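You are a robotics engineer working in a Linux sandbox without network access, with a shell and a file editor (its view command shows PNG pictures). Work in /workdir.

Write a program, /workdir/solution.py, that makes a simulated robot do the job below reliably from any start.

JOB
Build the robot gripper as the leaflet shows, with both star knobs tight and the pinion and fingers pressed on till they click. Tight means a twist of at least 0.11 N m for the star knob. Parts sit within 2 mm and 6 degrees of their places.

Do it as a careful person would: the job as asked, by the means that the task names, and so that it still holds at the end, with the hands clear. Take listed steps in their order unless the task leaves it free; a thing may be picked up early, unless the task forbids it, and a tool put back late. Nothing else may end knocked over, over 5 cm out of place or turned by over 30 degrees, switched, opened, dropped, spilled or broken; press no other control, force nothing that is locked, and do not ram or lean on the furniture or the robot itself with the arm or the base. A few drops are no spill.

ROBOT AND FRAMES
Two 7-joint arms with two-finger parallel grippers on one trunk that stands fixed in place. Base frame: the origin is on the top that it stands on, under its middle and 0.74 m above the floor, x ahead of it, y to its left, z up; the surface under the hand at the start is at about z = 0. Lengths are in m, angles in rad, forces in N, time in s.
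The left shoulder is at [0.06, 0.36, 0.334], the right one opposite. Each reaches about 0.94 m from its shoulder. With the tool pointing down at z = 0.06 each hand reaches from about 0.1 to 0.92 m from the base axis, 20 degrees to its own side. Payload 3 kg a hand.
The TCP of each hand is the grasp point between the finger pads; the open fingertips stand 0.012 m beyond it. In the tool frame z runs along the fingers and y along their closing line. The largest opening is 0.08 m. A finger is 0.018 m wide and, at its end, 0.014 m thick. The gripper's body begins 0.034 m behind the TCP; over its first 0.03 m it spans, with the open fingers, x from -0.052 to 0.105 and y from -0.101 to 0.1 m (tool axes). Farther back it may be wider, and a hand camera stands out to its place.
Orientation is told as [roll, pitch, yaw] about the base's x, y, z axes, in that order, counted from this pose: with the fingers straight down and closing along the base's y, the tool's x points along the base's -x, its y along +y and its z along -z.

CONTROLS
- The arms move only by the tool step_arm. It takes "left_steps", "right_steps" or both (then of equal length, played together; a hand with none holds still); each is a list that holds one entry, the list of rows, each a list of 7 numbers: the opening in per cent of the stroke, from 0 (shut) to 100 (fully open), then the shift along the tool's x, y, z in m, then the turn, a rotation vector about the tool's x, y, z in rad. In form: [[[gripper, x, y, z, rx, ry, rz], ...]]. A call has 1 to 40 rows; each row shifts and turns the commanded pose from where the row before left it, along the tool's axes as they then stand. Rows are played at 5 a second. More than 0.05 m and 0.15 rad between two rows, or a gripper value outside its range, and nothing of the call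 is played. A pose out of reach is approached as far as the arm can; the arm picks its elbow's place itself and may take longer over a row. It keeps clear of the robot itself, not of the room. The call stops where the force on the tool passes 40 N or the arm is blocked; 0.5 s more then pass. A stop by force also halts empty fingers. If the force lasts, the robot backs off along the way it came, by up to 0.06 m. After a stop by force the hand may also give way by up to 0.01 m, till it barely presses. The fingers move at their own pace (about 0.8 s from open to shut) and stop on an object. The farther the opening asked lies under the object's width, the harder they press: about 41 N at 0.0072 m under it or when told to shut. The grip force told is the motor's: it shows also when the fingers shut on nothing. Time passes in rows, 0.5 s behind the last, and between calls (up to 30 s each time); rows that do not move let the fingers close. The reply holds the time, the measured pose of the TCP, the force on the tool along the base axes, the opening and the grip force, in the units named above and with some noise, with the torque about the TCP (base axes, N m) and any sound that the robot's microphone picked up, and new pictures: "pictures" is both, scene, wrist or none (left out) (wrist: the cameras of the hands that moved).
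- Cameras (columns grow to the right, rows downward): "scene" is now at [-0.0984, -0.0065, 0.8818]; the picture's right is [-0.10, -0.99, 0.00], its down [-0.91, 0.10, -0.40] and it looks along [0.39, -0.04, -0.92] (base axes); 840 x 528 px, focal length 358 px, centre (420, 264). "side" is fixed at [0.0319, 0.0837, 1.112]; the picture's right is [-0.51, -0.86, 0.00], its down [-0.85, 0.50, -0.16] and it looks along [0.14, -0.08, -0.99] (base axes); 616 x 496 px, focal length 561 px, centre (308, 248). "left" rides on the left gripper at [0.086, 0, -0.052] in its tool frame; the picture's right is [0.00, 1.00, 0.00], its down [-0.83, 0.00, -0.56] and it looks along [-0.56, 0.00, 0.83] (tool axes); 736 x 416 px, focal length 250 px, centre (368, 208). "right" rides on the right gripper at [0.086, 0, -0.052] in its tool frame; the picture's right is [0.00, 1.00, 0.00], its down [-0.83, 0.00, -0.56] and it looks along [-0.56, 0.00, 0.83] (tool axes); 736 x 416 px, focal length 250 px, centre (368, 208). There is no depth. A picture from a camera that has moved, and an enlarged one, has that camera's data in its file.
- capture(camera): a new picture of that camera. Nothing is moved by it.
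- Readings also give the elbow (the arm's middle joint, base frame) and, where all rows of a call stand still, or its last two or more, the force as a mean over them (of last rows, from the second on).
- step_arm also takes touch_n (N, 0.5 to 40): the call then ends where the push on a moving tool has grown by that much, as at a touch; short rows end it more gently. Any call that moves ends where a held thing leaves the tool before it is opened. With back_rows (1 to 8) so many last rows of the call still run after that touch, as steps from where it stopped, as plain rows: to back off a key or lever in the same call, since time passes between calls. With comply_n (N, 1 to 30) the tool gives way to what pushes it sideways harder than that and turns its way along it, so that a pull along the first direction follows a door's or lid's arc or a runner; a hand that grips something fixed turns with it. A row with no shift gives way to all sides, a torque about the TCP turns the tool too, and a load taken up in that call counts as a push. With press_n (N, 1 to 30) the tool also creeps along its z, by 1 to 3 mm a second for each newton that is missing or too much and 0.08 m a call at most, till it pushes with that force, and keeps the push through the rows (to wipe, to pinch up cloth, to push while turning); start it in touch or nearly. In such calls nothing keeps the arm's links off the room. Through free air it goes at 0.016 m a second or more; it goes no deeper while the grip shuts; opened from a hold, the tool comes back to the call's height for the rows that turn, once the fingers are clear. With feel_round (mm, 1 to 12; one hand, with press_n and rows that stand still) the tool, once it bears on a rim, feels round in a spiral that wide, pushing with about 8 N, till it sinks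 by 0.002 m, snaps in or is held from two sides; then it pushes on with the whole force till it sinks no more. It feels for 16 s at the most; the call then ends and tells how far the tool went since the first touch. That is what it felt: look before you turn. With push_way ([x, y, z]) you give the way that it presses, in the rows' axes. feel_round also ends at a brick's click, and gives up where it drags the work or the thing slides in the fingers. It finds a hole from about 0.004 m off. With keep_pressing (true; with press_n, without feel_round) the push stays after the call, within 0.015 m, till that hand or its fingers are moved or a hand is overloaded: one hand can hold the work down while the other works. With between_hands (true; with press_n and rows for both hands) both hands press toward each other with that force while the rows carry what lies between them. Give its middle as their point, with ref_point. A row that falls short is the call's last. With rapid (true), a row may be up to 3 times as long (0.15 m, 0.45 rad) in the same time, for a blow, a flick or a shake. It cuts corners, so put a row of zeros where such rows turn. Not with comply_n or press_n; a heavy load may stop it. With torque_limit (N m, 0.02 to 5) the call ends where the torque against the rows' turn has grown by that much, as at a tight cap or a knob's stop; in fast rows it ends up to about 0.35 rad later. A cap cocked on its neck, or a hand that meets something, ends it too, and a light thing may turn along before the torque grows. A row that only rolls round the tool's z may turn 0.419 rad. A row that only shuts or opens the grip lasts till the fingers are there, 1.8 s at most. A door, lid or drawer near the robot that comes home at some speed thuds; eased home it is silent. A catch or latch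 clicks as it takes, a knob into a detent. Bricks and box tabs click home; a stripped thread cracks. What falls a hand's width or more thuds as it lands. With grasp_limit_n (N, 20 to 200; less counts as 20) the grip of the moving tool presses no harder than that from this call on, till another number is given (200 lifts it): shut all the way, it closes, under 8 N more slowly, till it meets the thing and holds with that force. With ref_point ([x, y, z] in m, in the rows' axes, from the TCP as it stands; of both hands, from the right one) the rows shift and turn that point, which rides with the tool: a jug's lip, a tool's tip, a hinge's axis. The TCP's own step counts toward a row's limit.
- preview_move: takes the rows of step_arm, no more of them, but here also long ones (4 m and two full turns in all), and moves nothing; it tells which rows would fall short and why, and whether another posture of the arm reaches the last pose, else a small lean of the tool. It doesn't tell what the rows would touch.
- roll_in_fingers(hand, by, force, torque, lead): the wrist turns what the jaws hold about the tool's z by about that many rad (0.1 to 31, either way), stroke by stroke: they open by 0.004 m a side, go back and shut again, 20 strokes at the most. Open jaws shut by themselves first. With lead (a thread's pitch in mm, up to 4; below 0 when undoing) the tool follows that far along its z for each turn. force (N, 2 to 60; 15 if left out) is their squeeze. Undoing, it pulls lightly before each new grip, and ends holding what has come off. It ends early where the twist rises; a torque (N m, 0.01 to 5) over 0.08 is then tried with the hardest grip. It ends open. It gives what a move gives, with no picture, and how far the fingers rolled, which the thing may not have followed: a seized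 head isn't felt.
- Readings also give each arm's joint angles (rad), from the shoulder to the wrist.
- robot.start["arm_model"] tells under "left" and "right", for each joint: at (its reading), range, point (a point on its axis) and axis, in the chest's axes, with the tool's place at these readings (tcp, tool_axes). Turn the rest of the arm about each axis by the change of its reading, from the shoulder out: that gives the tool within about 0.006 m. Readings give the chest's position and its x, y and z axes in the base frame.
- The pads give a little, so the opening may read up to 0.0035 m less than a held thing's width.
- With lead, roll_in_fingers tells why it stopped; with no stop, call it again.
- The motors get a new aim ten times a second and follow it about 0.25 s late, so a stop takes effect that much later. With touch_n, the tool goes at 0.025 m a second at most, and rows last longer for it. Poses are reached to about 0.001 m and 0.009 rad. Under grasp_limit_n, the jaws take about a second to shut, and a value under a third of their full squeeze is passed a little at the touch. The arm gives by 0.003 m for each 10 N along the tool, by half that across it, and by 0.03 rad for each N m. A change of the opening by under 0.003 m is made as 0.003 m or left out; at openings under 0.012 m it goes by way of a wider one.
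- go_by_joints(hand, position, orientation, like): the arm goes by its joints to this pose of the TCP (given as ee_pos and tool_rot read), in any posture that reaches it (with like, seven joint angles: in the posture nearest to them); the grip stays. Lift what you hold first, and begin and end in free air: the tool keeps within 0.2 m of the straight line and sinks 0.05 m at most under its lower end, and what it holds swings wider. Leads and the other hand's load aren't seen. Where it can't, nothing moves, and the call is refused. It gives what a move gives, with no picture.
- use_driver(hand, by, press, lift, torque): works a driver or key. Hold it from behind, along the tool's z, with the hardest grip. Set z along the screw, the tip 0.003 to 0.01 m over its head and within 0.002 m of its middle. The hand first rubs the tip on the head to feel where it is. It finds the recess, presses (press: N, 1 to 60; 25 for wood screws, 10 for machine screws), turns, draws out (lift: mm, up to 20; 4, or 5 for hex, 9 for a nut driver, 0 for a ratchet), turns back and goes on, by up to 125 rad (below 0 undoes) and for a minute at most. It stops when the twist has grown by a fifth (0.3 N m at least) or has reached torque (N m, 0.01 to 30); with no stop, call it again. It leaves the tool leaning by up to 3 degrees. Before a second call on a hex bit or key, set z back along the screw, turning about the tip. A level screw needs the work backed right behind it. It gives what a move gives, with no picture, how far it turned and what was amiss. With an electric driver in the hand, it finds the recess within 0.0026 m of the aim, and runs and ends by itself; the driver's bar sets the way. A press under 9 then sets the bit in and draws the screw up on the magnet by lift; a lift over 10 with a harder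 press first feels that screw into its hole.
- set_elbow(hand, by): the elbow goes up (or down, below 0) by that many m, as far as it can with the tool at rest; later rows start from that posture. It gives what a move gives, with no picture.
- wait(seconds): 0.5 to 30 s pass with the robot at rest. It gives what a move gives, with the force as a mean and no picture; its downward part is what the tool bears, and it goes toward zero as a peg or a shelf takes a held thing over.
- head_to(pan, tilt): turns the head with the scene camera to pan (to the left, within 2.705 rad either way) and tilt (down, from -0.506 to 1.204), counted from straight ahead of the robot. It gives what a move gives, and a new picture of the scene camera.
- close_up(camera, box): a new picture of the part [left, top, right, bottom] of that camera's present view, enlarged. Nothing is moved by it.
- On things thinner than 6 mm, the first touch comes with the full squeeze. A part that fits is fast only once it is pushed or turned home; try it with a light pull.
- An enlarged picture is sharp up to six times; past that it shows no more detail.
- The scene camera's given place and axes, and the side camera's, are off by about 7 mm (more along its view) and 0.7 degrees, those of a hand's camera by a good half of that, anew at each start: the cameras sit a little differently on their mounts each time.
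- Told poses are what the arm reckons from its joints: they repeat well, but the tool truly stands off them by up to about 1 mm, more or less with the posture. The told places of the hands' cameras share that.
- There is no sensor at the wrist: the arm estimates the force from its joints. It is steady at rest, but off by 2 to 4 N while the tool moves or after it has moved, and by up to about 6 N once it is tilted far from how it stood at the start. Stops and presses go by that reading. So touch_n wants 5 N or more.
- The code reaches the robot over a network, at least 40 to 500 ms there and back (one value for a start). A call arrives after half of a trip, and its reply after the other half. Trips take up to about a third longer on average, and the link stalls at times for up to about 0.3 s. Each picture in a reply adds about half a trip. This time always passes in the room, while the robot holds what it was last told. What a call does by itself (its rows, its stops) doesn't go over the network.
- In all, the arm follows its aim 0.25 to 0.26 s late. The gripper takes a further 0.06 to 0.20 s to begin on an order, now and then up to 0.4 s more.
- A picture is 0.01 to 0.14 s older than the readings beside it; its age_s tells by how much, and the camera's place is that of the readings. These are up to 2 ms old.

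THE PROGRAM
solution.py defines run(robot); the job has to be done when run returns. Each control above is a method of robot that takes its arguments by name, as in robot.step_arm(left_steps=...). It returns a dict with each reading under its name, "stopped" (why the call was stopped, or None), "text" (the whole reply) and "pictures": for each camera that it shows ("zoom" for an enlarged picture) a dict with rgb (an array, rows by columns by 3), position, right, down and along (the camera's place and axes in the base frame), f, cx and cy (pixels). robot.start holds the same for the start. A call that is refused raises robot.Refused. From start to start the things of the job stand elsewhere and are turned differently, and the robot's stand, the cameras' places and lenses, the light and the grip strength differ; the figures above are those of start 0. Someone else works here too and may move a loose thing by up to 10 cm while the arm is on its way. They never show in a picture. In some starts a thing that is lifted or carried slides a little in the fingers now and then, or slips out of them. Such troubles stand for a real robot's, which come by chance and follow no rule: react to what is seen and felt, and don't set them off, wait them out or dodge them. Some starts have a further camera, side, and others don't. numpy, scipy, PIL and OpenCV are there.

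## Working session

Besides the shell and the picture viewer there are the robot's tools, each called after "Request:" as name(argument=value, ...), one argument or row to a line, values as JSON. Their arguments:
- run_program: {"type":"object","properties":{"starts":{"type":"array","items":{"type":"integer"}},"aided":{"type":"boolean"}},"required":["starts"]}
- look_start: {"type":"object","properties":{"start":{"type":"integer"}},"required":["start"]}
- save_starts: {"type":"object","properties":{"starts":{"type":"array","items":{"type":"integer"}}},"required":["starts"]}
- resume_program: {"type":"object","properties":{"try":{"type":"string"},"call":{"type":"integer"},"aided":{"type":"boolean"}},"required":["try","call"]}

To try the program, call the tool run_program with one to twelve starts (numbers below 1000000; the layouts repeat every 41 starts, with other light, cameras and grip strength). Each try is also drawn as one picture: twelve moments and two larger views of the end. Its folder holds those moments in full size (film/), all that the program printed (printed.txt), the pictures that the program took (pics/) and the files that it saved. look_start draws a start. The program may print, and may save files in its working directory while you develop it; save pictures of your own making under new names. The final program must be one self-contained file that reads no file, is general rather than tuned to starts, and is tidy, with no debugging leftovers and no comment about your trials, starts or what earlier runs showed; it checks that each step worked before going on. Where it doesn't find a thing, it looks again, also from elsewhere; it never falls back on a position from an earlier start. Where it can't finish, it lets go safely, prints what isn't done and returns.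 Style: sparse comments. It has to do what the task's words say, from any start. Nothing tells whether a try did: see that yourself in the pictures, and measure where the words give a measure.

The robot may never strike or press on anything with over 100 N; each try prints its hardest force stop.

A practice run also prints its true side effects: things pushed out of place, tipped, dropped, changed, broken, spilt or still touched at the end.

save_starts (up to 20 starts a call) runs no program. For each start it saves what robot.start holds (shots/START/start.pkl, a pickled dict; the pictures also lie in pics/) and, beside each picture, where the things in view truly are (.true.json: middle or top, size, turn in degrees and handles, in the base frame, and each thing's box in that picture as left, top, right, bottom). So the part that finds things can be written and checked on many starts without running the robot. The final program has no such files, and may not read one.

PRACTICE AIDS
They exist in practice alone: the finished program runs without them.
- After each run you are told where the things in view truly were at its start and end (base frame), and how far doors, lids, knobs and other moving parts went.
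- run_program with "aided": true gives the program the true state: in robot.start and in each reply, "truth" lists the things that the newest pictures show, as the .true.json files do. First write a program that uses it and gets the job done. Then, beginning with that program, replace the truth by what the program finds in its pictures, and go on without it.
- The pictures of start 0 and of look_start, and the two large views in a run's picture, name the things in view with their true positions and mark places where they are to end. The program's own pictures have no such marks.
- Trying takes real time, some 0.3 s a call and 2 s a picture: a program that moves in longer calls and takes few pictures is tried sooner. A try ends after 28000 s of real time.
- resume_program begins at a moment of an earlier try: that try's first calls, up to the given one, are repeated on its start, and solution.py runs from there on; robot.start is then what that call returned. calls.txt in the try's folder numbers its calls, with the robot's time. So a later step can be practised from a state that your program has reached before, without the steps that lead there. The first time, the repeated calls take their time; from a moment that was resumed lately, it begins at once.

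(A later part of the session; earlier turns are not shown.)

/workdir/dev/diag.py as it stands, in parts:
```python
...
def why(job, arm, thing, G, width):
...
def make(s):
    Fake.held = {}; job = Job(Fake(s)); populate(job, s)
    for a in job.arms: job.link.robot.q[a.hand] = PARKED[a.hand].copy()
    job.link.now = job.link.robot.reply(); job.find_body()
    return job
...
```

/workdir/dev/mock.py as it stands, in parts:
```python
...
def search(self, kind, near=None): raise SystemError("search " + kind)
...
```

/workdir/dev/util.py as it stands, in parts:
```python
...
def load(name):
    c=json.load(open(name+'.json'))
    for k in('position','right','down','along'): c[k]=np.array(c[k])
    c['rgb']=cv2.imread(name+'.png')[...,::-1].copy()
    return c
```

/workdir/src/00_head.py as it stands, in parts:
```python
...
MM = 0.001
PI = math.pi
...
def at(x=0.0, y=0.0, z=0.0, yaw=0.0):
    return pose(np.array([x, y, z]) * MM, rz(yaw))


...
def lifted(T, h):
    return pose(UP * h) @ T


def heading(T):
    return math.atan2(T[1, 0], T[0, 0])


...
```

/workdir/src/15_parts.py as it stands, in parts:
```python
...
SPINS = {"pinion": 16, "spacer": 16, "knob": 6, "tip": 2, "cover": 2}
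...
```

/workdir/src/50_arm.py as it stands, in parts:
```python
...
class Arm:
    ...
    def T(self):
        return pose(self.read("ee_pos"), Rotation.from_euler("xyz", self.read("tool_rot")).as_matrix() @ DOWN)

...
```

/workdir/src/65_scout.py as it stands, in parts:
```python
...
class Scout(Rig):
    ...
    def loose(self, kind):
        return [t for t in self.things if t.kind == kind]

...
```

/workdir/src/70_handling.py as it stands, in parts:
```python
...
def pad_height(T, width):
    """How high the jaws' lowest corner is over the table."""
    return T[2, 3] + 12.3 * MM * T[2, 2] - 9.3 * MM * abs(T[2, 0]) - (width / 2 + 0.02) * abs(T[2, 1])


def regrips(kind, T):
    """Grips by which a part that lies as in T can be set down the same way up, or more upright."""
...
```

```bash
cd /workdir && cat > dev/t43.py <<'EOF'
from diag import *
from collections import Counter
s=int(sys.argv[1]); kind=sys.argv[2]; job=make(s)
if len(sys.argv)>3: job.things=[t for t in job.things if t.kind in sys.argv[3].split(',')+[kind]]
for t in job.loose(kind):
    print(kind,np.round(t.middle,3),round(math.degrees(heading(t.T))))
    grips=regrips(kind,t.T)
    spins=SPINS.get(kind,1) if t.upright else 1
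    for a in job.arms:
        res={}
        for g in grips:
            tilt=round(math.degrees(math.acos(-np.clip((t.T@g.T)[2,2],-1,1))))
            for k in range(spins):
                G=t.T@at(yaw=2*PI*k/spins)@g.T
                res.setdefault(tilt//10*10,[]).append(why(job,a,t,lifted(G,max(MM-pad_height(G,g.width),0)),g.width))
        for tilt,r in sorted(res.items()):
            import re
            best={}
            for x in r:
                m=re.match(r'([a-zA-Z]+)(-?\d*)',x); best.setdefault(m[1],[]).append(int(m[2] or 0))
            print('  ',a.hand,tilt,{k:(len(v),max(v)) for k,v in best.items()})
EOF
cd dev; (timeout 500 python t43.py 2 pinion > /tmp/a.txt 2>&1 & timeout 500 python t43.py 6 cover body,knob,finger,tip > /tmp/b.txt 2>&1; timeout 500 python t43.py 24 cover body,knob,finger,tip >> /tmp/b.txt 2>&1; wait); cut -c1-220 /tmp/a.txt /tmp/b.txt; cat st.py
```

```text
pinion [ 0.146 -0.266  0.004] -154
   left 0 {'otherarm': (96, -23)}
   left 10 {'otherarm': (64, -15)}
   left 20 {'otherarm': (64, -7)}
   left 30 {'otherarm': (32, -16)}
   left 40 {'otherarm': (32, -10)}
   right 0 {'ownbase': (96, -23)}
   right 10 {'ownbase': (64, -15)}
   right 20 {'ownbase': (64, -7)}
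   right 30 {'ownbase': (32, -16)}
   right 40 {'ownbase': (32, -10)}
cover [ 0.379 -0.32   0.014] -87
   left 0 {'leaflet': (20, -7)}
   left 10 {'leaflet': (38, -7), 'body': (2, -10)}
   left 20 {'leaflet': (36, -8), 'body': (4, -17)}
   right 0 {'leaflet': (20, -7)}
   right 10 {'leaflet': (38, -7), 'body': (2, -10)}
   right 20 {'leaflet': (36, -8), 'body': (4, -17)}
cover [ 0.432 -0.124  0.014] -91
   left 0 {'leaflet': (20, -16)}
   left 10 {'leaflet': (40, -15)}
   left 20 {'leaflet': (40, -16)}
   right 0 {'leaflet': (20, -16)}
   right 10 {'leaflet': (40, -15)}
   right 20 {'leaflet': (40, -16)}
from diag import *
src=open('/workdir/dev/hooks.py').read()
exec(src[src.index('def restore'):src.index('STATE = None')])
def job_from(f):
    state=pickle.load(open(f,'rb')); s=int(f.split('_start')[1].split('/')[0])%41
    Fake.held={}; job=Job(Fake(s)); restore(job,state)
    for a,q in zip(job.arms,state['q']): job.link.robot.q[a.hand]=q; job.link.robot.aim[a.hand]=chain(a.hand,q)[7]; job.link.robot.w[a.hand]=state['now'][a.hand+'_grip_width']
    job.link.now=job.link.robot.reply()
    return job
def plan_picture(job,out,s=None):
    k=900; im=np.full((int(0.9*k),int(1.6*k),3),255,np.uint8)
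    px=lambda P: np.c_[(0.75-P[:,1])*k,(0.75-P[:,0])*k].astype(np.int32)
    def poly(boxes,col,name=None):
        for T,h in boxes:
            C=put(T,np.array(list(itertools.product(*[(-a,a) for a in h]))))
            cv2.polylines(im,[cv2.convexHull(px(C))],True,col,1)
        if name: cv2.putText(im,name,tuple(px(C[:1])[0].tolist()),0,0.4,col,1)
    poly(MAST,(0,0,0))
    for h in HANDS:
        for b in BASE_BALLS[h]: cv2.circle(im,tuple(px(b[None,:3])[0].tolist()),int(b[3]*k),(150,150,150),1)
    for t in job.everything(): poly(t.boxes(),(0,0,255) if t.kind=='clutter' else (255,0,0) if t in job.bulky else (0,130,0),t.kind+(f"{t.size[2]*1000:.0f}" if t.kind=='clutter' else f"{t.merit:.1f}" if getattr(t,'merit',1)<1 else ''))
    cv2.imwrite(out,im)
def explain(job,kind):
    for t in job.loose(kind):
        for a in job.arms:
            print(kind,np.round(t.middle,3),a.hand,[why(job,a,t,lifted(G,max(MM-pad_height(G,g.width),0)),g.width) for g in FITS[kind].grips for k in range(0,SPINS.get(kind,1),max(SPINS.get(kind,1)//6,1)) for G in [t.T@at(yaw=2*PI*k/SPINS.get(kind,1))@g.T]])
            from collections import Counter
            print('   regrips',Counter(why(job,a,t,lifted(G,max(MM-pad_height(G,g.width),0)),g.width) for g in regrips(kind,t.T) for k in range(SPINS.get(kind,1) if kind=='cover' else 1) for G in [t.T@at(yaw=PI*k)@g.T]).most_common(8))
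if __name__=='__main__':
    job=job_from(sys.argv[1]); plan_picture(job,sys.argv[3] if len(sys.argv)>3 else '/workdir/v/p.png'); explain(job,sys.argv[2])
```

```bash
cd /workdir && cat dev/x5.py | head -70; ls -la dev/*.pkl dev/t3[3-9].py dev/x[4-7].py dev/base.py; cat dev/t36.py | head -60; sed -n 1,400p src/25_find.py | grep -n "class Bulky" -B25 -A40
```

```text
def run(robot):
    _S["cap"] = 150
    job = Job(robot)
    job.clutter = [Clutter(at(600), (0.44, 2.4, 0.29))]
    for arm in job.arms: arm.glide(pose((-0.04, 0, max(0.36 - arm.T[2, 3], 0))) @ arm.T)
    for arm in job.arms: job.park(arm)
    job.clutter = [Clutter(at(700), (0.44, 2.4, 0.29)), Clutter(at(340), (0.3, 2.4, 0.065))]
    L, R = job.arms
    def go(arm, T):
        o = job.other(arm)
        st = job.space(arm, 0.08, (), arm_balls(o.hand, o.q, hand_balls(0.08))).stance([T])
        if not st: note("no stance"); return False
        try: job.travel(arm, st[1])
        except Trouble as t: note(t); return False
        return True
    go(R, pose((0.3, -0.15, 0.14), DOWN))
    go(L, pose((0.3, 0.12, 0.14), rz(-PI / 2) @ turn((0, -0.9, 0)) @ DOWN))
    R.jaws(0.03)
    for yaw in (0, PI / 2, -PI / 2, -PI / 4):
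        go(R, pose((0.3, -0.15, 0.14), rz(yaw) @ DOWN))
        v = L.look(put(R.T, np.array([[0.11, 0.11, 0.015], [-0.11, -0.11, -0.2], [0.11, -0.11, -0.2], [-0.11, 0.11, 0.015]])), 0.0)
        im = v.rgb[..., ::-1].copy()
        cv2.imwrite(f"raw{_S['calls']}.png", im[::-1, ::-1])
        for b in np.vstack(arm_balls("right", R.q, hand_balls(R.width))[6:]):
            cv2.circle(im, tuple(int(x) for x in v.project(b[:3])), int(b[3] * v.scale(b[:3])), (0, 255, 0), 1, cv2.LINE_AA)
        cv2.imwrite(f"hand{_S['calls']}.png", im[::-1, ::-1])
    go(L, PARKED and chain("left", PARKED["left"])[7])
    arm = R
    for yaw in (PI, 0):
        if go(arm, pose((0.22, 0, 0.12), rz(yaw) @ DOWN)):
            for y, z in ((0, 0.03), (0, 0.12), (0, 0.25), (-0.04, 0.03), (-0.08, 0.03)):
                path = [arm.T, pose((0.18, y, z), arm.T[:3, :3])] + [pose((x, y, z), arm.T[:3, :3]) for x in np.arange(0.17, -0.05, -0.01)]
                rows = [[20.0, *offset(a, b).tolist()] for a, b in zip(path, path[1:])]
                r = job.link.call("preview_move", right_steps=[rows])
                note("probe", round(yaw, 2), y, z, r["text"][r["text"].find("("):][:200].replace("\n", " | "))
-rw-r--r-- 1 agent agent 1987 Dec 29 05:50 dev/base.py
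-rw-r--r-- 1 agent agent  694 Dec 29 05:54 dev/body.pkl
-rw-r--r-- 1 agent agent  701 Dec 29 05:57 dev/body2.pkl
-rw-r--r-- 1 agent agent 8337 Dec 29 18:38 dev/probe_data.pkl
-rw-r--r-- 1 agent agent 2160 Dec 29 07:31 dev/state66.pkl
-rw-r--r-- 1 agent agent 1174 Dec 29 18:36 dev/t33.py
-rw-r--r-- 1 agent agent 1173 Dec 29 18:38 dev/t34.py
-rw-r--r-- 1 agent agent  852 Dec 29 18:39 dev/t35.py
-rw-r--r-- 1 agent agent 1245 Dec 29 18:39 dev/t36.py
-rw-r--r-- 1 agent agent  938 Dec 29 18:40 dev/t37.py
-rw-r--r-- 1 agent agent  636 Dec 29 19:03 dev/t38.py
-rw-r--r-- 1 agent agent  589 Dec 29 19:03 dev/t39.py
-rw-r--r-- 1 agent agent 2165 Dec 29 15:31 dev/x4.py
-rw-r--r-- 1 agent agent 2031 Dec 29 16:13 dev/x5.py
-rw-r--r-- 1 agent agent 2174 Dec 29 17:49 dev/x6.py
-rw-r--r-- 1 agent agent 1833 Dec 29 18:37 dev/x7.py
from st import *
import re
from scipy.optimize import least_squares
out = pickle.load(open('/workdir/runs/026_start9/probes.pkl', 'rb'))
rows = []
for name, az, yaw, tilt, z, path, q, text in out:
    m = re.search(r"\(row (\d+): the arm would meet the robot's body; short by ([\d.]+) m and 0.0 rad", text)
    if not m or name == "mast" or z > 0.1: continue
    T = pose(np.array([math.cos(az), math.sin(az), 0]) * float(m[2])) @ path[int(m[1]) - 1]
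    B = carried(T, hand_balls(0.03)); h = "right" if name == "own" else "left"
    B[:, :3] -= FOOT[h]
    rows.append((f"{name} {math.degrees(az):.0f} {math.degrees(yaw):.0f} {tilt}", B, h))
for f, h, b in [("024_start2/c0071", 1, "right"), ("024_start2/c0121", 1, "right")]:
    job = job_from(f"/workdir/runs/{f}_trouble.state"); a = job.arms[h]
    B = carried(a.T, hand_balls(a.width)); B[:, :3] -= FOOT[b]; rows.append((f, B, b))
for mirror in (1, -1):
  def res(p):
    return [float(ball_gap(B, np.array([[p[0], p[1] * (mirror if h == "left" else 1), zz, p[3]] for zz in (20, p[2])]) * MM)) * 1000 for _, B, h in rows]
  r = least_squares(res, [0, 0, 85, 100], diff_step=1e-3, x_scale=1); print(mirror, r.x.round(1), np.round(r.fun).astype(int).tolist())
print([n for n, _, _ in rows])
158-    face = pairs((8, -200, 22), (8, 200, 22), (0, 0, 0), 20)
159-    return [(np.vstack(lines), "grey", "wood", 1.0), (face, "wood", "wood", -1.0)]
160-
161-
162-def carton_marks(d):
163-    ring = np.stack([lathe(27, 0, [(54.5 + s * d, 140)], 24)[0] for s in (-1, 1)], 1)
164-    foot = [pairs((-95, s * 105, 0), (95, s * 105, 0), (0, s * d, 0), 10) for s in (1, -1)]
165-    foot += [pairs((-105, -95, 0), (-105, 95, 0), (-d, 0, 0), 10)]
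166-    return [(ring, "orange", "brown", 1.0), (np.vstack(foot), "card", "wood", 0.5)]
167-
168-
169-def probe(view, masks, marks, middle, reach, step):
170-    """The score and (x, y, heading) of the best place within reach for a thing whose colour changes at the marks."""
171-    xs, ys, yaws = (c + np.linspace(-r, r, 2 * math.ceil(r / s) + 1) for c, r, s in zip(middle, reach, step))
172-    places = np.array(list(itertools.product(xs, ys, [0])))
173-    scores = np.zeros((len(yaws), len(places)))
174-    for score, yaw in zip(scores, yaws):
175-        for points, inner, outer, weight in marks:
176-            uv = view.project(places[:, None, None] + points * MM @ rz(yaw).T)
177-            hit = sample(masks[inner], uv[:, :, 0]) & sample(masks[outer], uv[:, :, 1]) & view.shows(uv).all(2)
178-            score += weight * hit.mean(1)
179-    k, n = np.nonzero(scores > scores.max() - 0.012)
180-    return scores.max(), np.median(np.c_[places[n, :2], yaws[k]], 0)
181-
182-
183:class Bulky:
184-    """A leaflet on its stand, or the stack of cartons."""
185-
186-    def __init__(self, kind, place):
187-        self.kind, self.T, self.source = kind, pose((*place[:2], 0), rz(place[2])), None
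188-        self.marks = leaflet_marks if kind == "leaflet" else carton_marks
189-
190-    def boxes(self):
191-        if self.kind == "carton":
192-            return [box(self.T, -112, 112, -112, 112, 0, 140)]
193-        return [box(self.T @ pose(R=turn((0, 0.35, 0))), 0, 60, -210, 210, 0, 282), box(self.T, 97, 193, -210, 210, 0, 265)]
194-
195-    def refit(self, view, masks):
196-        score, place = probe(view, masks, self.marks(3), (*self.T[:2, 3], heading(self.T)), (0.02, 0.02, 0.06),
197-                             (0.002, 0.004, 0.01))
198-        note("  refit", self.kind, round(score, 2), mm(place - (*self.T[:2, 3], heading(self.T))))  #DEV
199-        if score > 0.15:
200-            self.T, self.source = pose((*place[:2], 0), rz(place[2])), view
201-
202-
203-def bulky_things(view, masks):
204-    """(score, thing) for the leaflets and cartons in a wide picture."""
205-    found = []
206-    for kind, marks, step in (("leaflet", leaflet_marks, (0.01, 0.02, 0.05)), ("carton", carton_marks, (0.015, 0.015, 0.1))):
207-        for y in np.arange(-1.0, 1.1, 0.25):
208-            score, place = probe(view, masks, marks(9), (0.47, y, 0), (0.16, 0.13, 0.2), step)
209-            if score > 0.35:
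210-                found.append((score, Bulky(kind, place)))
211-    return found
```

```bash
cd /workdir && cat dev/x7.py; python - <<'EOF'
import pickle,math,re
out = pickle.load(open('/workdir/runs/026_start9/probes.pkl', 'rb'))
for name, az, yaw, tilt, z, path, q, text in out:
    m = re.search(r"\(row (\d+): ([^;]*); short by ([\d.]+) m and ([\d.]+) rad", text)
    print(name, round(math.degrees(az)), round(math.degrees(yaw)), tilt, z, m and (m[1], m[2][-22:], m[3], m[4], path[int(m[1])-1][:3,3].round(3)))
EOF
cd dev; python t36.py | cut -c1-600
```

```text
def run(robot):
    job = Job(robot); out = []
    job.clutter = [Clutter(at(600), (0.44, 2.4, 0.29))]
    for arm in job.arms: arm.glide(pose((-0.04, 0, max(0.36 - arm.T[2, 3], 0))) @ arm.T)
    for arm in job.arms: job.park(arm)
    arm = job.arms[1]; t0 = _time.time()
    for name, C, R0, azs in [("other", FOOT["left"], 0.33, (-100, -70, -40)), ("mast", np.zeros(3), 0.26, (60, 30, 0, -30)), ("own", FOOT["right"], 0.36, (60, 30, 0, -45, -90))]:
        for az in np.radians(azs):
            u = np.array([math.cos(az), math.sin(az), 0]); P = C + u * R0
            opts = [(abs(q[6]) + c, q) for yaw in np.arange(4) * PI / 2 for s in [job.space(arm, 0.08).stance([pose(P + UP * 0.36, rz(az + yaw) @ DOWN)])] if s for c, q in [s]]
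            if not opts: say("skip", name, az); continue
            try: job.travel(arm, min(opts, key=lambda o: o[0])[1])
            except Trouble as e: say("skip", name, az, e); continue
            arm.jaws(0.03)
            for yaw, tilt, z in [(0, 0, 0.02), (PI / 2, 0, 0.02), (-PI / 2, 0, 0.02), (PI, 0, 0.02), (0, 0.8, 0.02), (PI, 0.8, 0.02), (PI / 2, 0, 0.12), (0, 0, 0.12), (PI, 0, 0.12)]:
                R = turn(np.cross(UP, u) * tilt) @ rz(az + yaw) @ DOWN
                path = [arm.T, pose(arm.T[:3, 3], rz(az + yaw) @ DOWN), pose(P + UP * z, R)] + [pose(P + UP * z - u * 0.007 * k, R) for k in range(1, 37)]
                rows = [[37.5, *offset(a, b).tolist()] for a, b in zip(path, path[1:])]
                try: text = robot.preview_move(right_steps=[rows])["text"]
                except robot.Refused as e: text = "REF " + str(e)
                out.append((name, az, yaw, tilt, z, path[1:], arm.q, text))
                note(name, round(az, 2), round(yaw, 2), tilt, z, round(_time.time() - t0), text[-230:])
                pickle.dump(out, open("probes.pkl", "wb"))
other -70 0 0 0.02 ('4', '(1 is at the shoulder)', '0.005', '0.0', array([0.168, 0.063, 0.02 ]))
other -70 90 0 0.02 ('20', " meet the robot's body", '0.004', '0.0', array([0.13 , 0.168, 0.02 ]))
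other -70 -90 0 0.02 ('21', " meet the robot's body", '0.008', '0.0', array([0.127, 0.175, 0.02 ]))
other -70 180 0 0.02 ('28', 'uld meet the other arm', '0.009', '0.0', array([0.111, 0.221, 0.02 ]))
other -70 0 0.8 0.02 ('17', '(1 is at the shoulder)', '0.003', '0.0', array([0.137, 0.149, 0.02 ]))
other -70 180 0.8 0.02 ('35', " meet the robot's body", '0.01', '0.0', array([0.094, 0.267, 0.02 ]))
other -70 90 0 0.12 ('22', 'uld meet the other arm', '0.004', '0.0', array([0.125, 0.181, 0.12 ]))
other -70 0 0 0.12 ('4', '(1 is at the shoulder)', '0.005', '0.0', array([0.168, 0.063, 0.12 ]))
other -70 180 0 0.12 ('23', 'uld meet the other arm', '0.01', '0.0', array([0.123, 0.188, 0.12 ]))
other -40 0 0 0.02 ('2', '(1 is at the shoulder)', '0.327', '0.035', array([0.313, 0.148, 0.02 ]))
other -40 90 0 0.02 ('20', " meet the robot's body", '0.006', '0.0', array([0.216, 0.229, 0.02 ]))
other -40 -90 0 0.02 ('21', " meet the robot's body", '0.01', '0.0', array([0.211, 0.233, 0.02 ]))
other -40 180 0 0.02 ('27', 'uld meet the other arm', '0.004', '0.0', array([0.179, 0.26 , 0.02 ]))
other -40 0 0.8 0.02 ('2', '(1 is at the shoulder)', '0.334', '0.785', array([0.313, 0.148, 0.02 ]))
other -40 180 0.8 0.02 ('34', " meet the robot's body", '0.003', '0.0', array([0.141, 0.292, 0.02 ]))
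other -40 90 0 0.12 ('22', 'uld meet the other arm', '0.004', '0.0', array([0.206, 0.238, 0.12 ]))
other -40 0 0 0.12 ('2', '(1 is at the shoulder)', '0.228', '0.035', array([0.313, 0.148, 0.12 ]))
other -40 180 0 0.12 ('22', 'uld meet the other arm', '0.005', '0.0', array([0.206, 0.238, 0.12 ]))
mast 30 0 0 0.02 ('20', " meet the robot's body", '0.009', '0.0', array([0.116, 0.067, 0.02 ]))
mast 30 90 0 0.02 ('21', " meet the robot's body", '0.009', '0.0', array([0.11 , 0.063, 0.02 ]))
mast 30 -90 0 0.02 ('2', '(1 is at the shoulder)', '0.231', '0.0', array([0.225, 0.13 , 0.02 ]))
mast 30 180 0 0.02 ('28', " meet the robot's body", '0.008', '0.0', array([0.068, 0.039, 0.02 ]))
mast 30 0 0.8 0.02 ('32', " meet the robot's body", '0.009', '0.0', array([0.043, 0.025, 0.02 ]))
mast 30 180 0.8 0.02 ('32', " meet the robot's body", '0.009', '0.0', array([0.043, 0.025, 0.02 ]))
mast 30 90 0 0.12 ('24', " meet the robot's body", '0.007', '0.0', array([0.092, 0.053, 0.12 ]))
mast 30 0 0 0.12 ('24', " meet the robot's body", '0.006', '0.0', array([0.092, 0.053, 0.12 ]))
mast 30 180 0 0.12 ('32', " meet the robot's body", '0.01', '0.0', array([0.043, 0.025, 0.12 ]))
mast 0 0 0 0.02 ('20', " meet the robot's body", '0.009', '0.0', array([0.134, 0.   , 0.02 ]))
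mast 0 90 0 0.02 ('21', " meet the robot's body", '0.009', '0.0', array([0.127, 0.   , 0.02 ]))
mast 0 -90 0 0.02 ('16', " meet the robot's body", '0.006', '0.0', array([0.162, 0.   , 0.02 ]))
mast 0 180 0 0.02 ('28', " meet the robot's body", '0.008', '0.0', array([0.078, 0.   , 0.02 ]))
mast 0 0 0.8 0.02 ('32', " meet the robot's body", '0.007', '0.0', array([0.05, 0.  , 0.02]))
mast 0 180 0.8 0.02 ('32', " meet the robot's body", '0.007', '0.0', array([0.05, 0.  , 0.02]))
mast 0 90 0 0.12 ('25', " meet the robot's body", '0.007', '0.0', array([0.099, 0.   , 0.12 ]))
mast 0 0 0 0.12 ('24', " meet the robot's body", '0.004', '0.0', array([0.106, 0.   , 0.12 ]))
mast 0 180 0 0.12 ('32', " meet the robot's body", '0.008', '0.0', array([0.05, 0.  , 0.12]))
mast -30 0 0 0.02 ('16', " meet the robot's body", '0.005', '0.0', array([ 0.14 , -0.081,  0.02 ]))
mast -30 90 0 0.02 ('16', " meet the robot's body", '0.005', '0.0', array([ 0.14 , -0.081,  0.02 ]))
mast -30 -90 0 0.02 ('2', '(1 is at the shoulder)', '0.219', '0.0', array([ 0.225, -0.13 ,  0.02 ]))
mast -30 180 0 0.02 ('16', " meet the robot's body", '0.006', '0.0', array([ 0.14 , -0.081,  0.02 ]))
mast -30 0 0.8 0.02 ('32', " meet the robot's body", '0.006', '0.0', array([ 0.043, -0.025,  0.02 ]))
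mast -30 180 0.8 0.02 ('32', " meet the robot's body", '0.006', '0.0', array([ 0.043, -0.025,  0.02 ]))
mast -30 90 0 0.12 ('24', " meet the robot's body", '0.006', '0.0', array([ 0.092, -0.053,  0.12 ]))
mast -30 0 0 0.12 ('23', " meet the robot's body", '0.007', '0.0', array([ 0.098, -0.056,  0.12 ]))
mast -30 180 0 0.12 ('32', " meet the robot's body", '0.009', '0.0', array([ 0.043, -0.025,  0.12 ]))
own 60 0 0 0.02 ('24', " meet the robot's body", '0.009', '0.0', array([ 0.163, -0.182,  0.02 ]))
own 60 90 0 0.02 ('24', '(1 is at the shoulder)', '0.007', '0.0', array([ 0.163, -0.182,  0.02 ]))
own 60 -90 0 0.02 ('25', " meet the robot's body", '0.007', '0.0', array([ 0.16 , -0.188,  0.02 ]))
own 60 180 0 0.02 ('1', " meet the robot's body", '0.0', '0.122', array([ 0.24 , -0.048,  0.36 ]))
own 60 0 0.8 0.02 ('35', " meet the robot's body", '0.008', '0.0', array([ 0.124, -0.248,  0.02 ]))
own 60 180 0.8 0.02 ('1', " meet the robot's body", '0.0', '0.122', array([ 0.24 , -0.048,  0.36 ]))
own 60 90 0 0.12 ('17', '(1 is at the shoulder)', '0.005', '0.0', array([ 0.188, -0.139,  0.12 ]))
own 60 0 0 0.12 ('17', '(1 is at the shoulder)', '0.005', '0.0', array([ 0.188, -0.139,  0.12 ]))
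own 60 180 0 0.12 ('1', " meet the robot's body", '0.0', '0.122', array([ 0.24 , -0.048,  0.36 ]))
own 30 0 0 0.02 ('24', " meet the robot's body", '0.009', '0.0', array([ 0.238, -0.257,  0.02 ]))
own 30 90 0 0.02 ('24', '(1 is at the shoulder)', '0.006', '0.0', array([ 0.238, -0.257,  0.02 ]))
own 30 -90 0 0.02 ('25', " meet the robot's body", '0.007', '0.0', array([ 0.232, -0.26 ,  0.02 ]))
own 30 180 0 0.02 ('1', " meet the robot's body", '0.0', '0.279', array([ 0.372, -0.18 ,  0.36 ]))
own 30 0 0.8 0.02 ('35', " meet the robot's body", '0.008', '0.0', array([ 0.172, -0.296,  0.02 ]))
own 30 180 0.8 0.02 ('1', " meet the robot's body", '0.0', '0.279', array([ 0.372, -0.18 ,  0.36 ]))
own 30 90 0 0.12 ('17', '(1 is at the shoulder)', '0.005', '0.0', array([ 0.281, -0.232,  0.12 ]))
own 30 0 0 0.12 ('17', '(1 is at the shoulder)', '0.005', '0.0', array([ 0.281, -0.232,  0.12 ]))
own 30 180 0 0.12 ('1', " meet the robot's body", '0.0', '0.279', array([ 0.372, -0.18 ,  0.36 ]))
own 0 0 0 0.02 ('24', '(1 is at the shoulder)', '0.007', '0.0', array([ 0.266, -0.36 ,  0.02 ]))
own 0 90 0 0.02 ('24', '(1 is at the shoulder)', '0.007', '0.0', array([ 0.266, -0.36 ,  0.02 ]))
own 0 -90 0 0.02 ('26', " meet the robot's body", '0.009', '0.0', array([ 0.252, -0.36 ,  0.02 ]))
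own 0 180 0 0.02 ('2', '(1 is at the shoulder)', '0.341', '0.0', array([ 0.42, -0.36,  0.02]))
own 0 0 0.8 0.02 ('35', " meet the robot's body", '0.003', '0.0', array([ 0.189, -0.36 ,  0.02 ]))
own 0 180 0.8 0.02 ('2', '(1 is at the shoulder)', '0.329', '0.768', array([ 0.42, -0.36,  0.02]))
own 0 90 0 0.12 ('17', '(1 is at the shoulder)', '0.007', '0.0', array([ 0.315, -0.36 ,  0.12 ]))
own 0 0 0 0.12 ('17', '(1 is at the shoulder)', '0.007', '0.0', array([ 0.315, -0.36 ,  0.12 ]))
own 0 180 0 0.12 ('2', '(1 is at the shoulder)', '0.241', '0.0', array([ 0.42, -0.36,  0.12]))
own -45 0 0 0.02 ('25', " meet the robot's body", '0.006', '0.0', array([ 0.201, -0.501,  0.02 ]))
own -45 90 0 0.02 ('26', " meet the robot's body", '0.007', '0.0', array([ 0.196, -0.496,  0.02 ]))
own -45 -90 0 0.02 ('26', " meet the robot's body", '0.004', '0.0', array([ 0.196, -0.496,  0.02 ]))
own -45 180 0 0.02 ('33', " meet the robot's body", '0.005', '0.0', array([ 0.161, -0.461,  0.02 ]))
own -45 0 0.8 0.02 ('36', " meet the robot's body", '0.005', '0.0', array([ 0.146, -0.446,  0.02 ]))
own -45 180 0.8 0.02 None
own -45 90 0 0.12 ('17', '(1 is at the shoulder)', '0.005', '0.0', array([ 0.24, -0.54,  0.12]))
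own -45 0 0 0.12 ('17', '(1 is at the shoulder)', '0.005', '0.0', array([ 0.24, -0.54,  0.12]))
own -45 180 0 0.12 ('14', " meet the robot's body", '0.004', '0.0', array([ 0.255, -0.555,  0.12 ]))
own -90 0 0 0.02 ('26', " meet the robot's body", '0.007', '0.0', array([ 0.06 , -0.552,  0.02 ]))
own -90 90 0 0.02 ('27', " meet the robot's body", '0.01', '0.0', array([ 0.06 , -0.545,  0.02 ]))
own -90 -90 0 0.02 ('2', '(1 is at the shoulder)', '0.329', '0.017', array([ 0.06, -0.72,  0.02]))
own -90 180 0 0.02 ('31', " meet the robot's body", '0.007', '0.0', array([ 0.06 , -0.517,  0.02 ]))
own -90 0 0.8 0.02 ('37', " meet the robot's body", '0.007', '0.0', array([ 0.06 , -0.475,  0.02 ]))
own -90 180 0.8 0.02 None
own -90 90 0 0.12 ('17', '(1 is at the shoulder)', '0.006', '0.0', array([ 0.06 , -0.615,  0.12 ]))
own -90 0 0 0.12 ('17', '(1 is at the shoulder)', '0.006', '0.0', array([ 0.06 , -0.615,  0.12 ]))
own -90 180 0 0.12 ('14', " meet the robot's body", '0.004', '0.0', array([ 0.06 , -0.636,  0.12 ]))
1 [  1.5   4.  102.8  98.4] [9, 6, 2, 9, 6, 0, -2, 0, 2, -1, 1, 3, -3, 0, -6, -1, -4, -8, -2, -10, -3, 10, -5, -1, 1]
-1 [  1.9   5.5 106.7  96.6] [2, -1, -5, 5, 2, -5, -1, 0, 1, 0, 2, 2, -1, 0, -3, 2, -1, -5, 0, -6, 0, 14, -3, 0, 2]
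['other -70 90 0', 'other -70 -90 0', 'other -70 180 0.8', 'other -40 90 0', 'other -40 -90 0', 'other -40 180 0.8', 'own 60 0 0', 'own 60 -90 0', 'own 60 0 0.8', 'own 30 0 0', 'own 30 -90 0', 'own 30 0 0.8', 'own 0 -90 0', 'own 0 0 0.8', 'own -45 0 0', 'own -45 90 0', 'own -45 -90 0', 'own -45 180 0', 'own -45 0 0.8', 'own -90 0 0', 'own -90 90 0', 'own -90 180 0', 'own -90 0 0.8', '024_start2/c0071', '024_start2/c0121']
```

View /workdir/runs/030_start53/film.png

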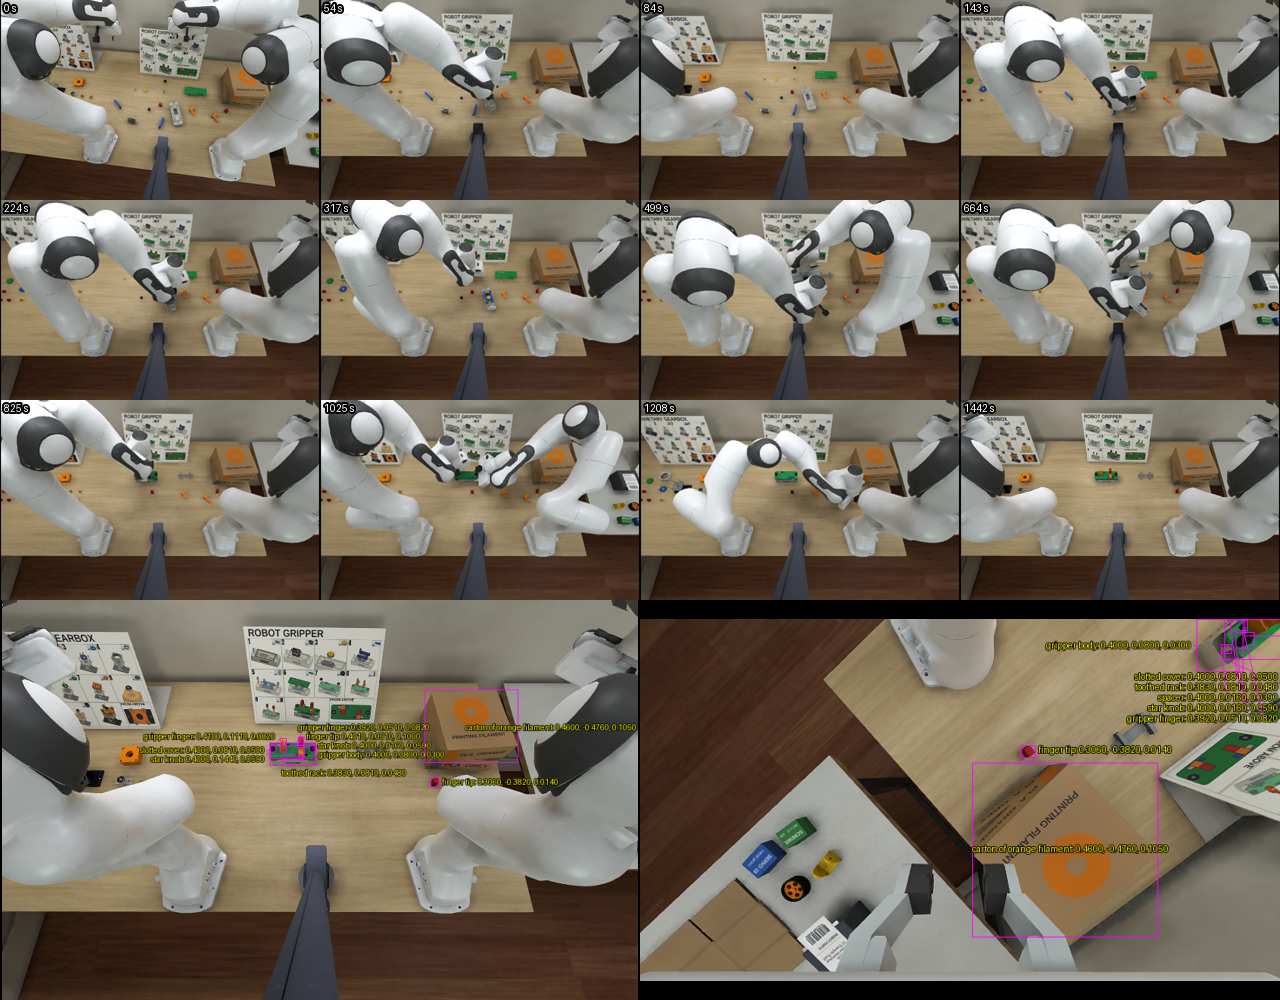

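```bash
cd /workdir && ls runs/030_start53/*.state | tail -12; grep -v "rows\|swing" runs/030_start53/log.txt | tail -42 | cut -c1-200 | head -24; grep "bulky\|refit" runs/030_start53/log.txt | head -20; cd dev; python st.py ../runs/030_start53/c0575_trouble.state tip /workdir/v/p.png | cut -c1-300
```

```text
runs/030_start53/c0439_finger.state
runs/030_start53/c0508_finger.state
runs/030_start53/c0547_tip.state
runs/030_start53/c0567_tip.state
runs/030_start53/c0573_trouble.state
runs/030_start53/c0575_trouble.state
runs/030_start53/c0576_trouble.state
runs/030_start53/c0577_trouble.state
runs/030_start53/c0578_trouble.state
runs/030_start53/c0579_trouble.state
runs/030_start53/c0580_trouble.state
runs/030_start53/c0581_trouble.state
[543 t1375]   press finger 22 82.1 [-7.3 -7.3 24. ] 0.014
[547 t1379] identify body right [np.float64(0.64)] [ 0.3 -0.4 -0.3] up [0. 0. 1.] z -0.9
[547 t1379]   member finger 0.76 [-0.1 -0.1  0.7  0.   0.   1.4]
[547 t1379] ## fitting a tip
[550 t1385] identify tip right [np.float64(0.77), np.float64(0.77)] [-0.6  5.5 -0.1] up [0. 0. 1.] z -0.1
[552 t1389]   low 0.75 [-0.2  0.4  0.   0.   0.   1.1] joint [ 0.3  0.1 -0.4  0.   0.  -2.1]
[554 t1390]   shut tip 0.0207 0.81 [0.  0.2 0.  0.  0.  9.3] hold [-0.   0.3  0.5  2.5  1.5  6.6]
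[557 t1396] identify body right [np.float64(0.61)] [-0.1 -0.2 -0. ] up [0. 0. 1.] z -0.9
[557 t1396]   member finger 0.72 [0.5 0.2 0.  0.  0.  0. ]
[559 t1400]   held tip 0.82 0.86 0.0 [ 0.2 -0.  -0.1  1.1  2.1  1.1] w 0.0207
[560 t1400]   low 0.46 [-0.1  0.1  0.   0.   0.  -3.8] joint [-0.   0.2 -0.1  0.   0.  -2.8]
[562 t1407]   in tip 0 0 [ 0.2 -0.6  0.6 -2.5  1.5 -2.6] [-1.1  0.8  2.2]
[563 t1409]   press tip 16 107.0 [ 0.1 -1.6 15.5] 0.0207
[567 t1413] identify body right [np.float64(0.58)] [0.2 0.  0.4] up [0. 0. 1.] z -0.5
[567 t1413]   member tip 0.67 [  0.8  -0.7   0.2   0.    0.  -18.2]
[567 t1413] ## fitting a tip
[567 t1413]   shift tip 156 130 5 [np.float64(7.9), np.float64(7.9), np.float64(7.7), np.float64(7.7), np.float64(8.2)]
[572 t1429] identify tip right [np.float64(0.67), np.float64(0.67)] [ 1.5 -6.9  0.1] up [0. 0. 1.] z 0.1
[573 t1429]   refit carton 0.3 [ 2.  8. 20.]
[573 t1429]   shift tip 156 0 0 []
[573 t1429] TROUBLE Trouble('no hand gets to the tip') 
[575 t1431]   refit carton 0.67 [ -4. -12.  40.]
[575 t1431]   shift tip 156 0 0 []
[575 t1431] TROUBLE Trouble('no hand gets to the tip') 
[8 t10]   refit carton 1.09 [ 6.  4. 60.]
[8 t10] bulky carton True 1.25 [ 0.447 -0.453] -2
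[8 t10]   refit leaflet 0.94 [  4.   0. -20.]
[8 t10] bulky leaflet True 0.98 [0.524 0.019] -1
[8 t10]   refit leaflet 0.78 [6. 4. 0.]
[8 t10] bulky leaflet False 0.82 [0.506 0.754] 0
[225 t351]   refit leaflet 0.28 [10.  4. 15.]
[333 t751]   refit leaflet 0.66 [  0.  -8. -10.]
[336 t754]   refit leaflet 0.88 [0. 4. 0.]
[461 t1202]   refit carton 0.2 [ 6. -4. 20.]
[573 t1429]   refit carton 0.3 [ 2.  8. 20.]
[575 t1431]   refit carton 0.67 [ -4. -12.  40.]
[576 t1431]   refit carton 0.67 [0. 0. 0.]
[577 t1431]   refit carton 0.65 [0. 0. 0.]
[578 t1431]   refit carton 0.65 [  0.   0. -20.]
[579 t1431]   refit carton 0.68 [ 0.  0. 20.]
[580 t1431]   refit carton 0.65 [  0.   0. -20.]
[581 t1431]   refit carton 0.65 [0. 0. 0.]
tip [ 0.305 -0.382  0.014] left ['carton-29', 'carton-29', 'carton-23', 'carton-19']
   regrips [('carton-29', 68), ('carton-23', 26), ('carton-19', 10), ('carton-15', 7), ('carton-9', 6), ('carton-16', 5), ('carton-11', 4), ('carton-8', 3)]
tip [ 0.305 -0.382  0.014] right ['carton-29', 'carton-29', 'carton-23', 'carton-19']
   regrips [('carton-29', 68), ('carton-23', 26), ('carton-19', 10), ('carton-15', 7), ('carton-9', 6), ('carton-16', 5), ('carton-11', 4), ('carton-8', 3)]
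```

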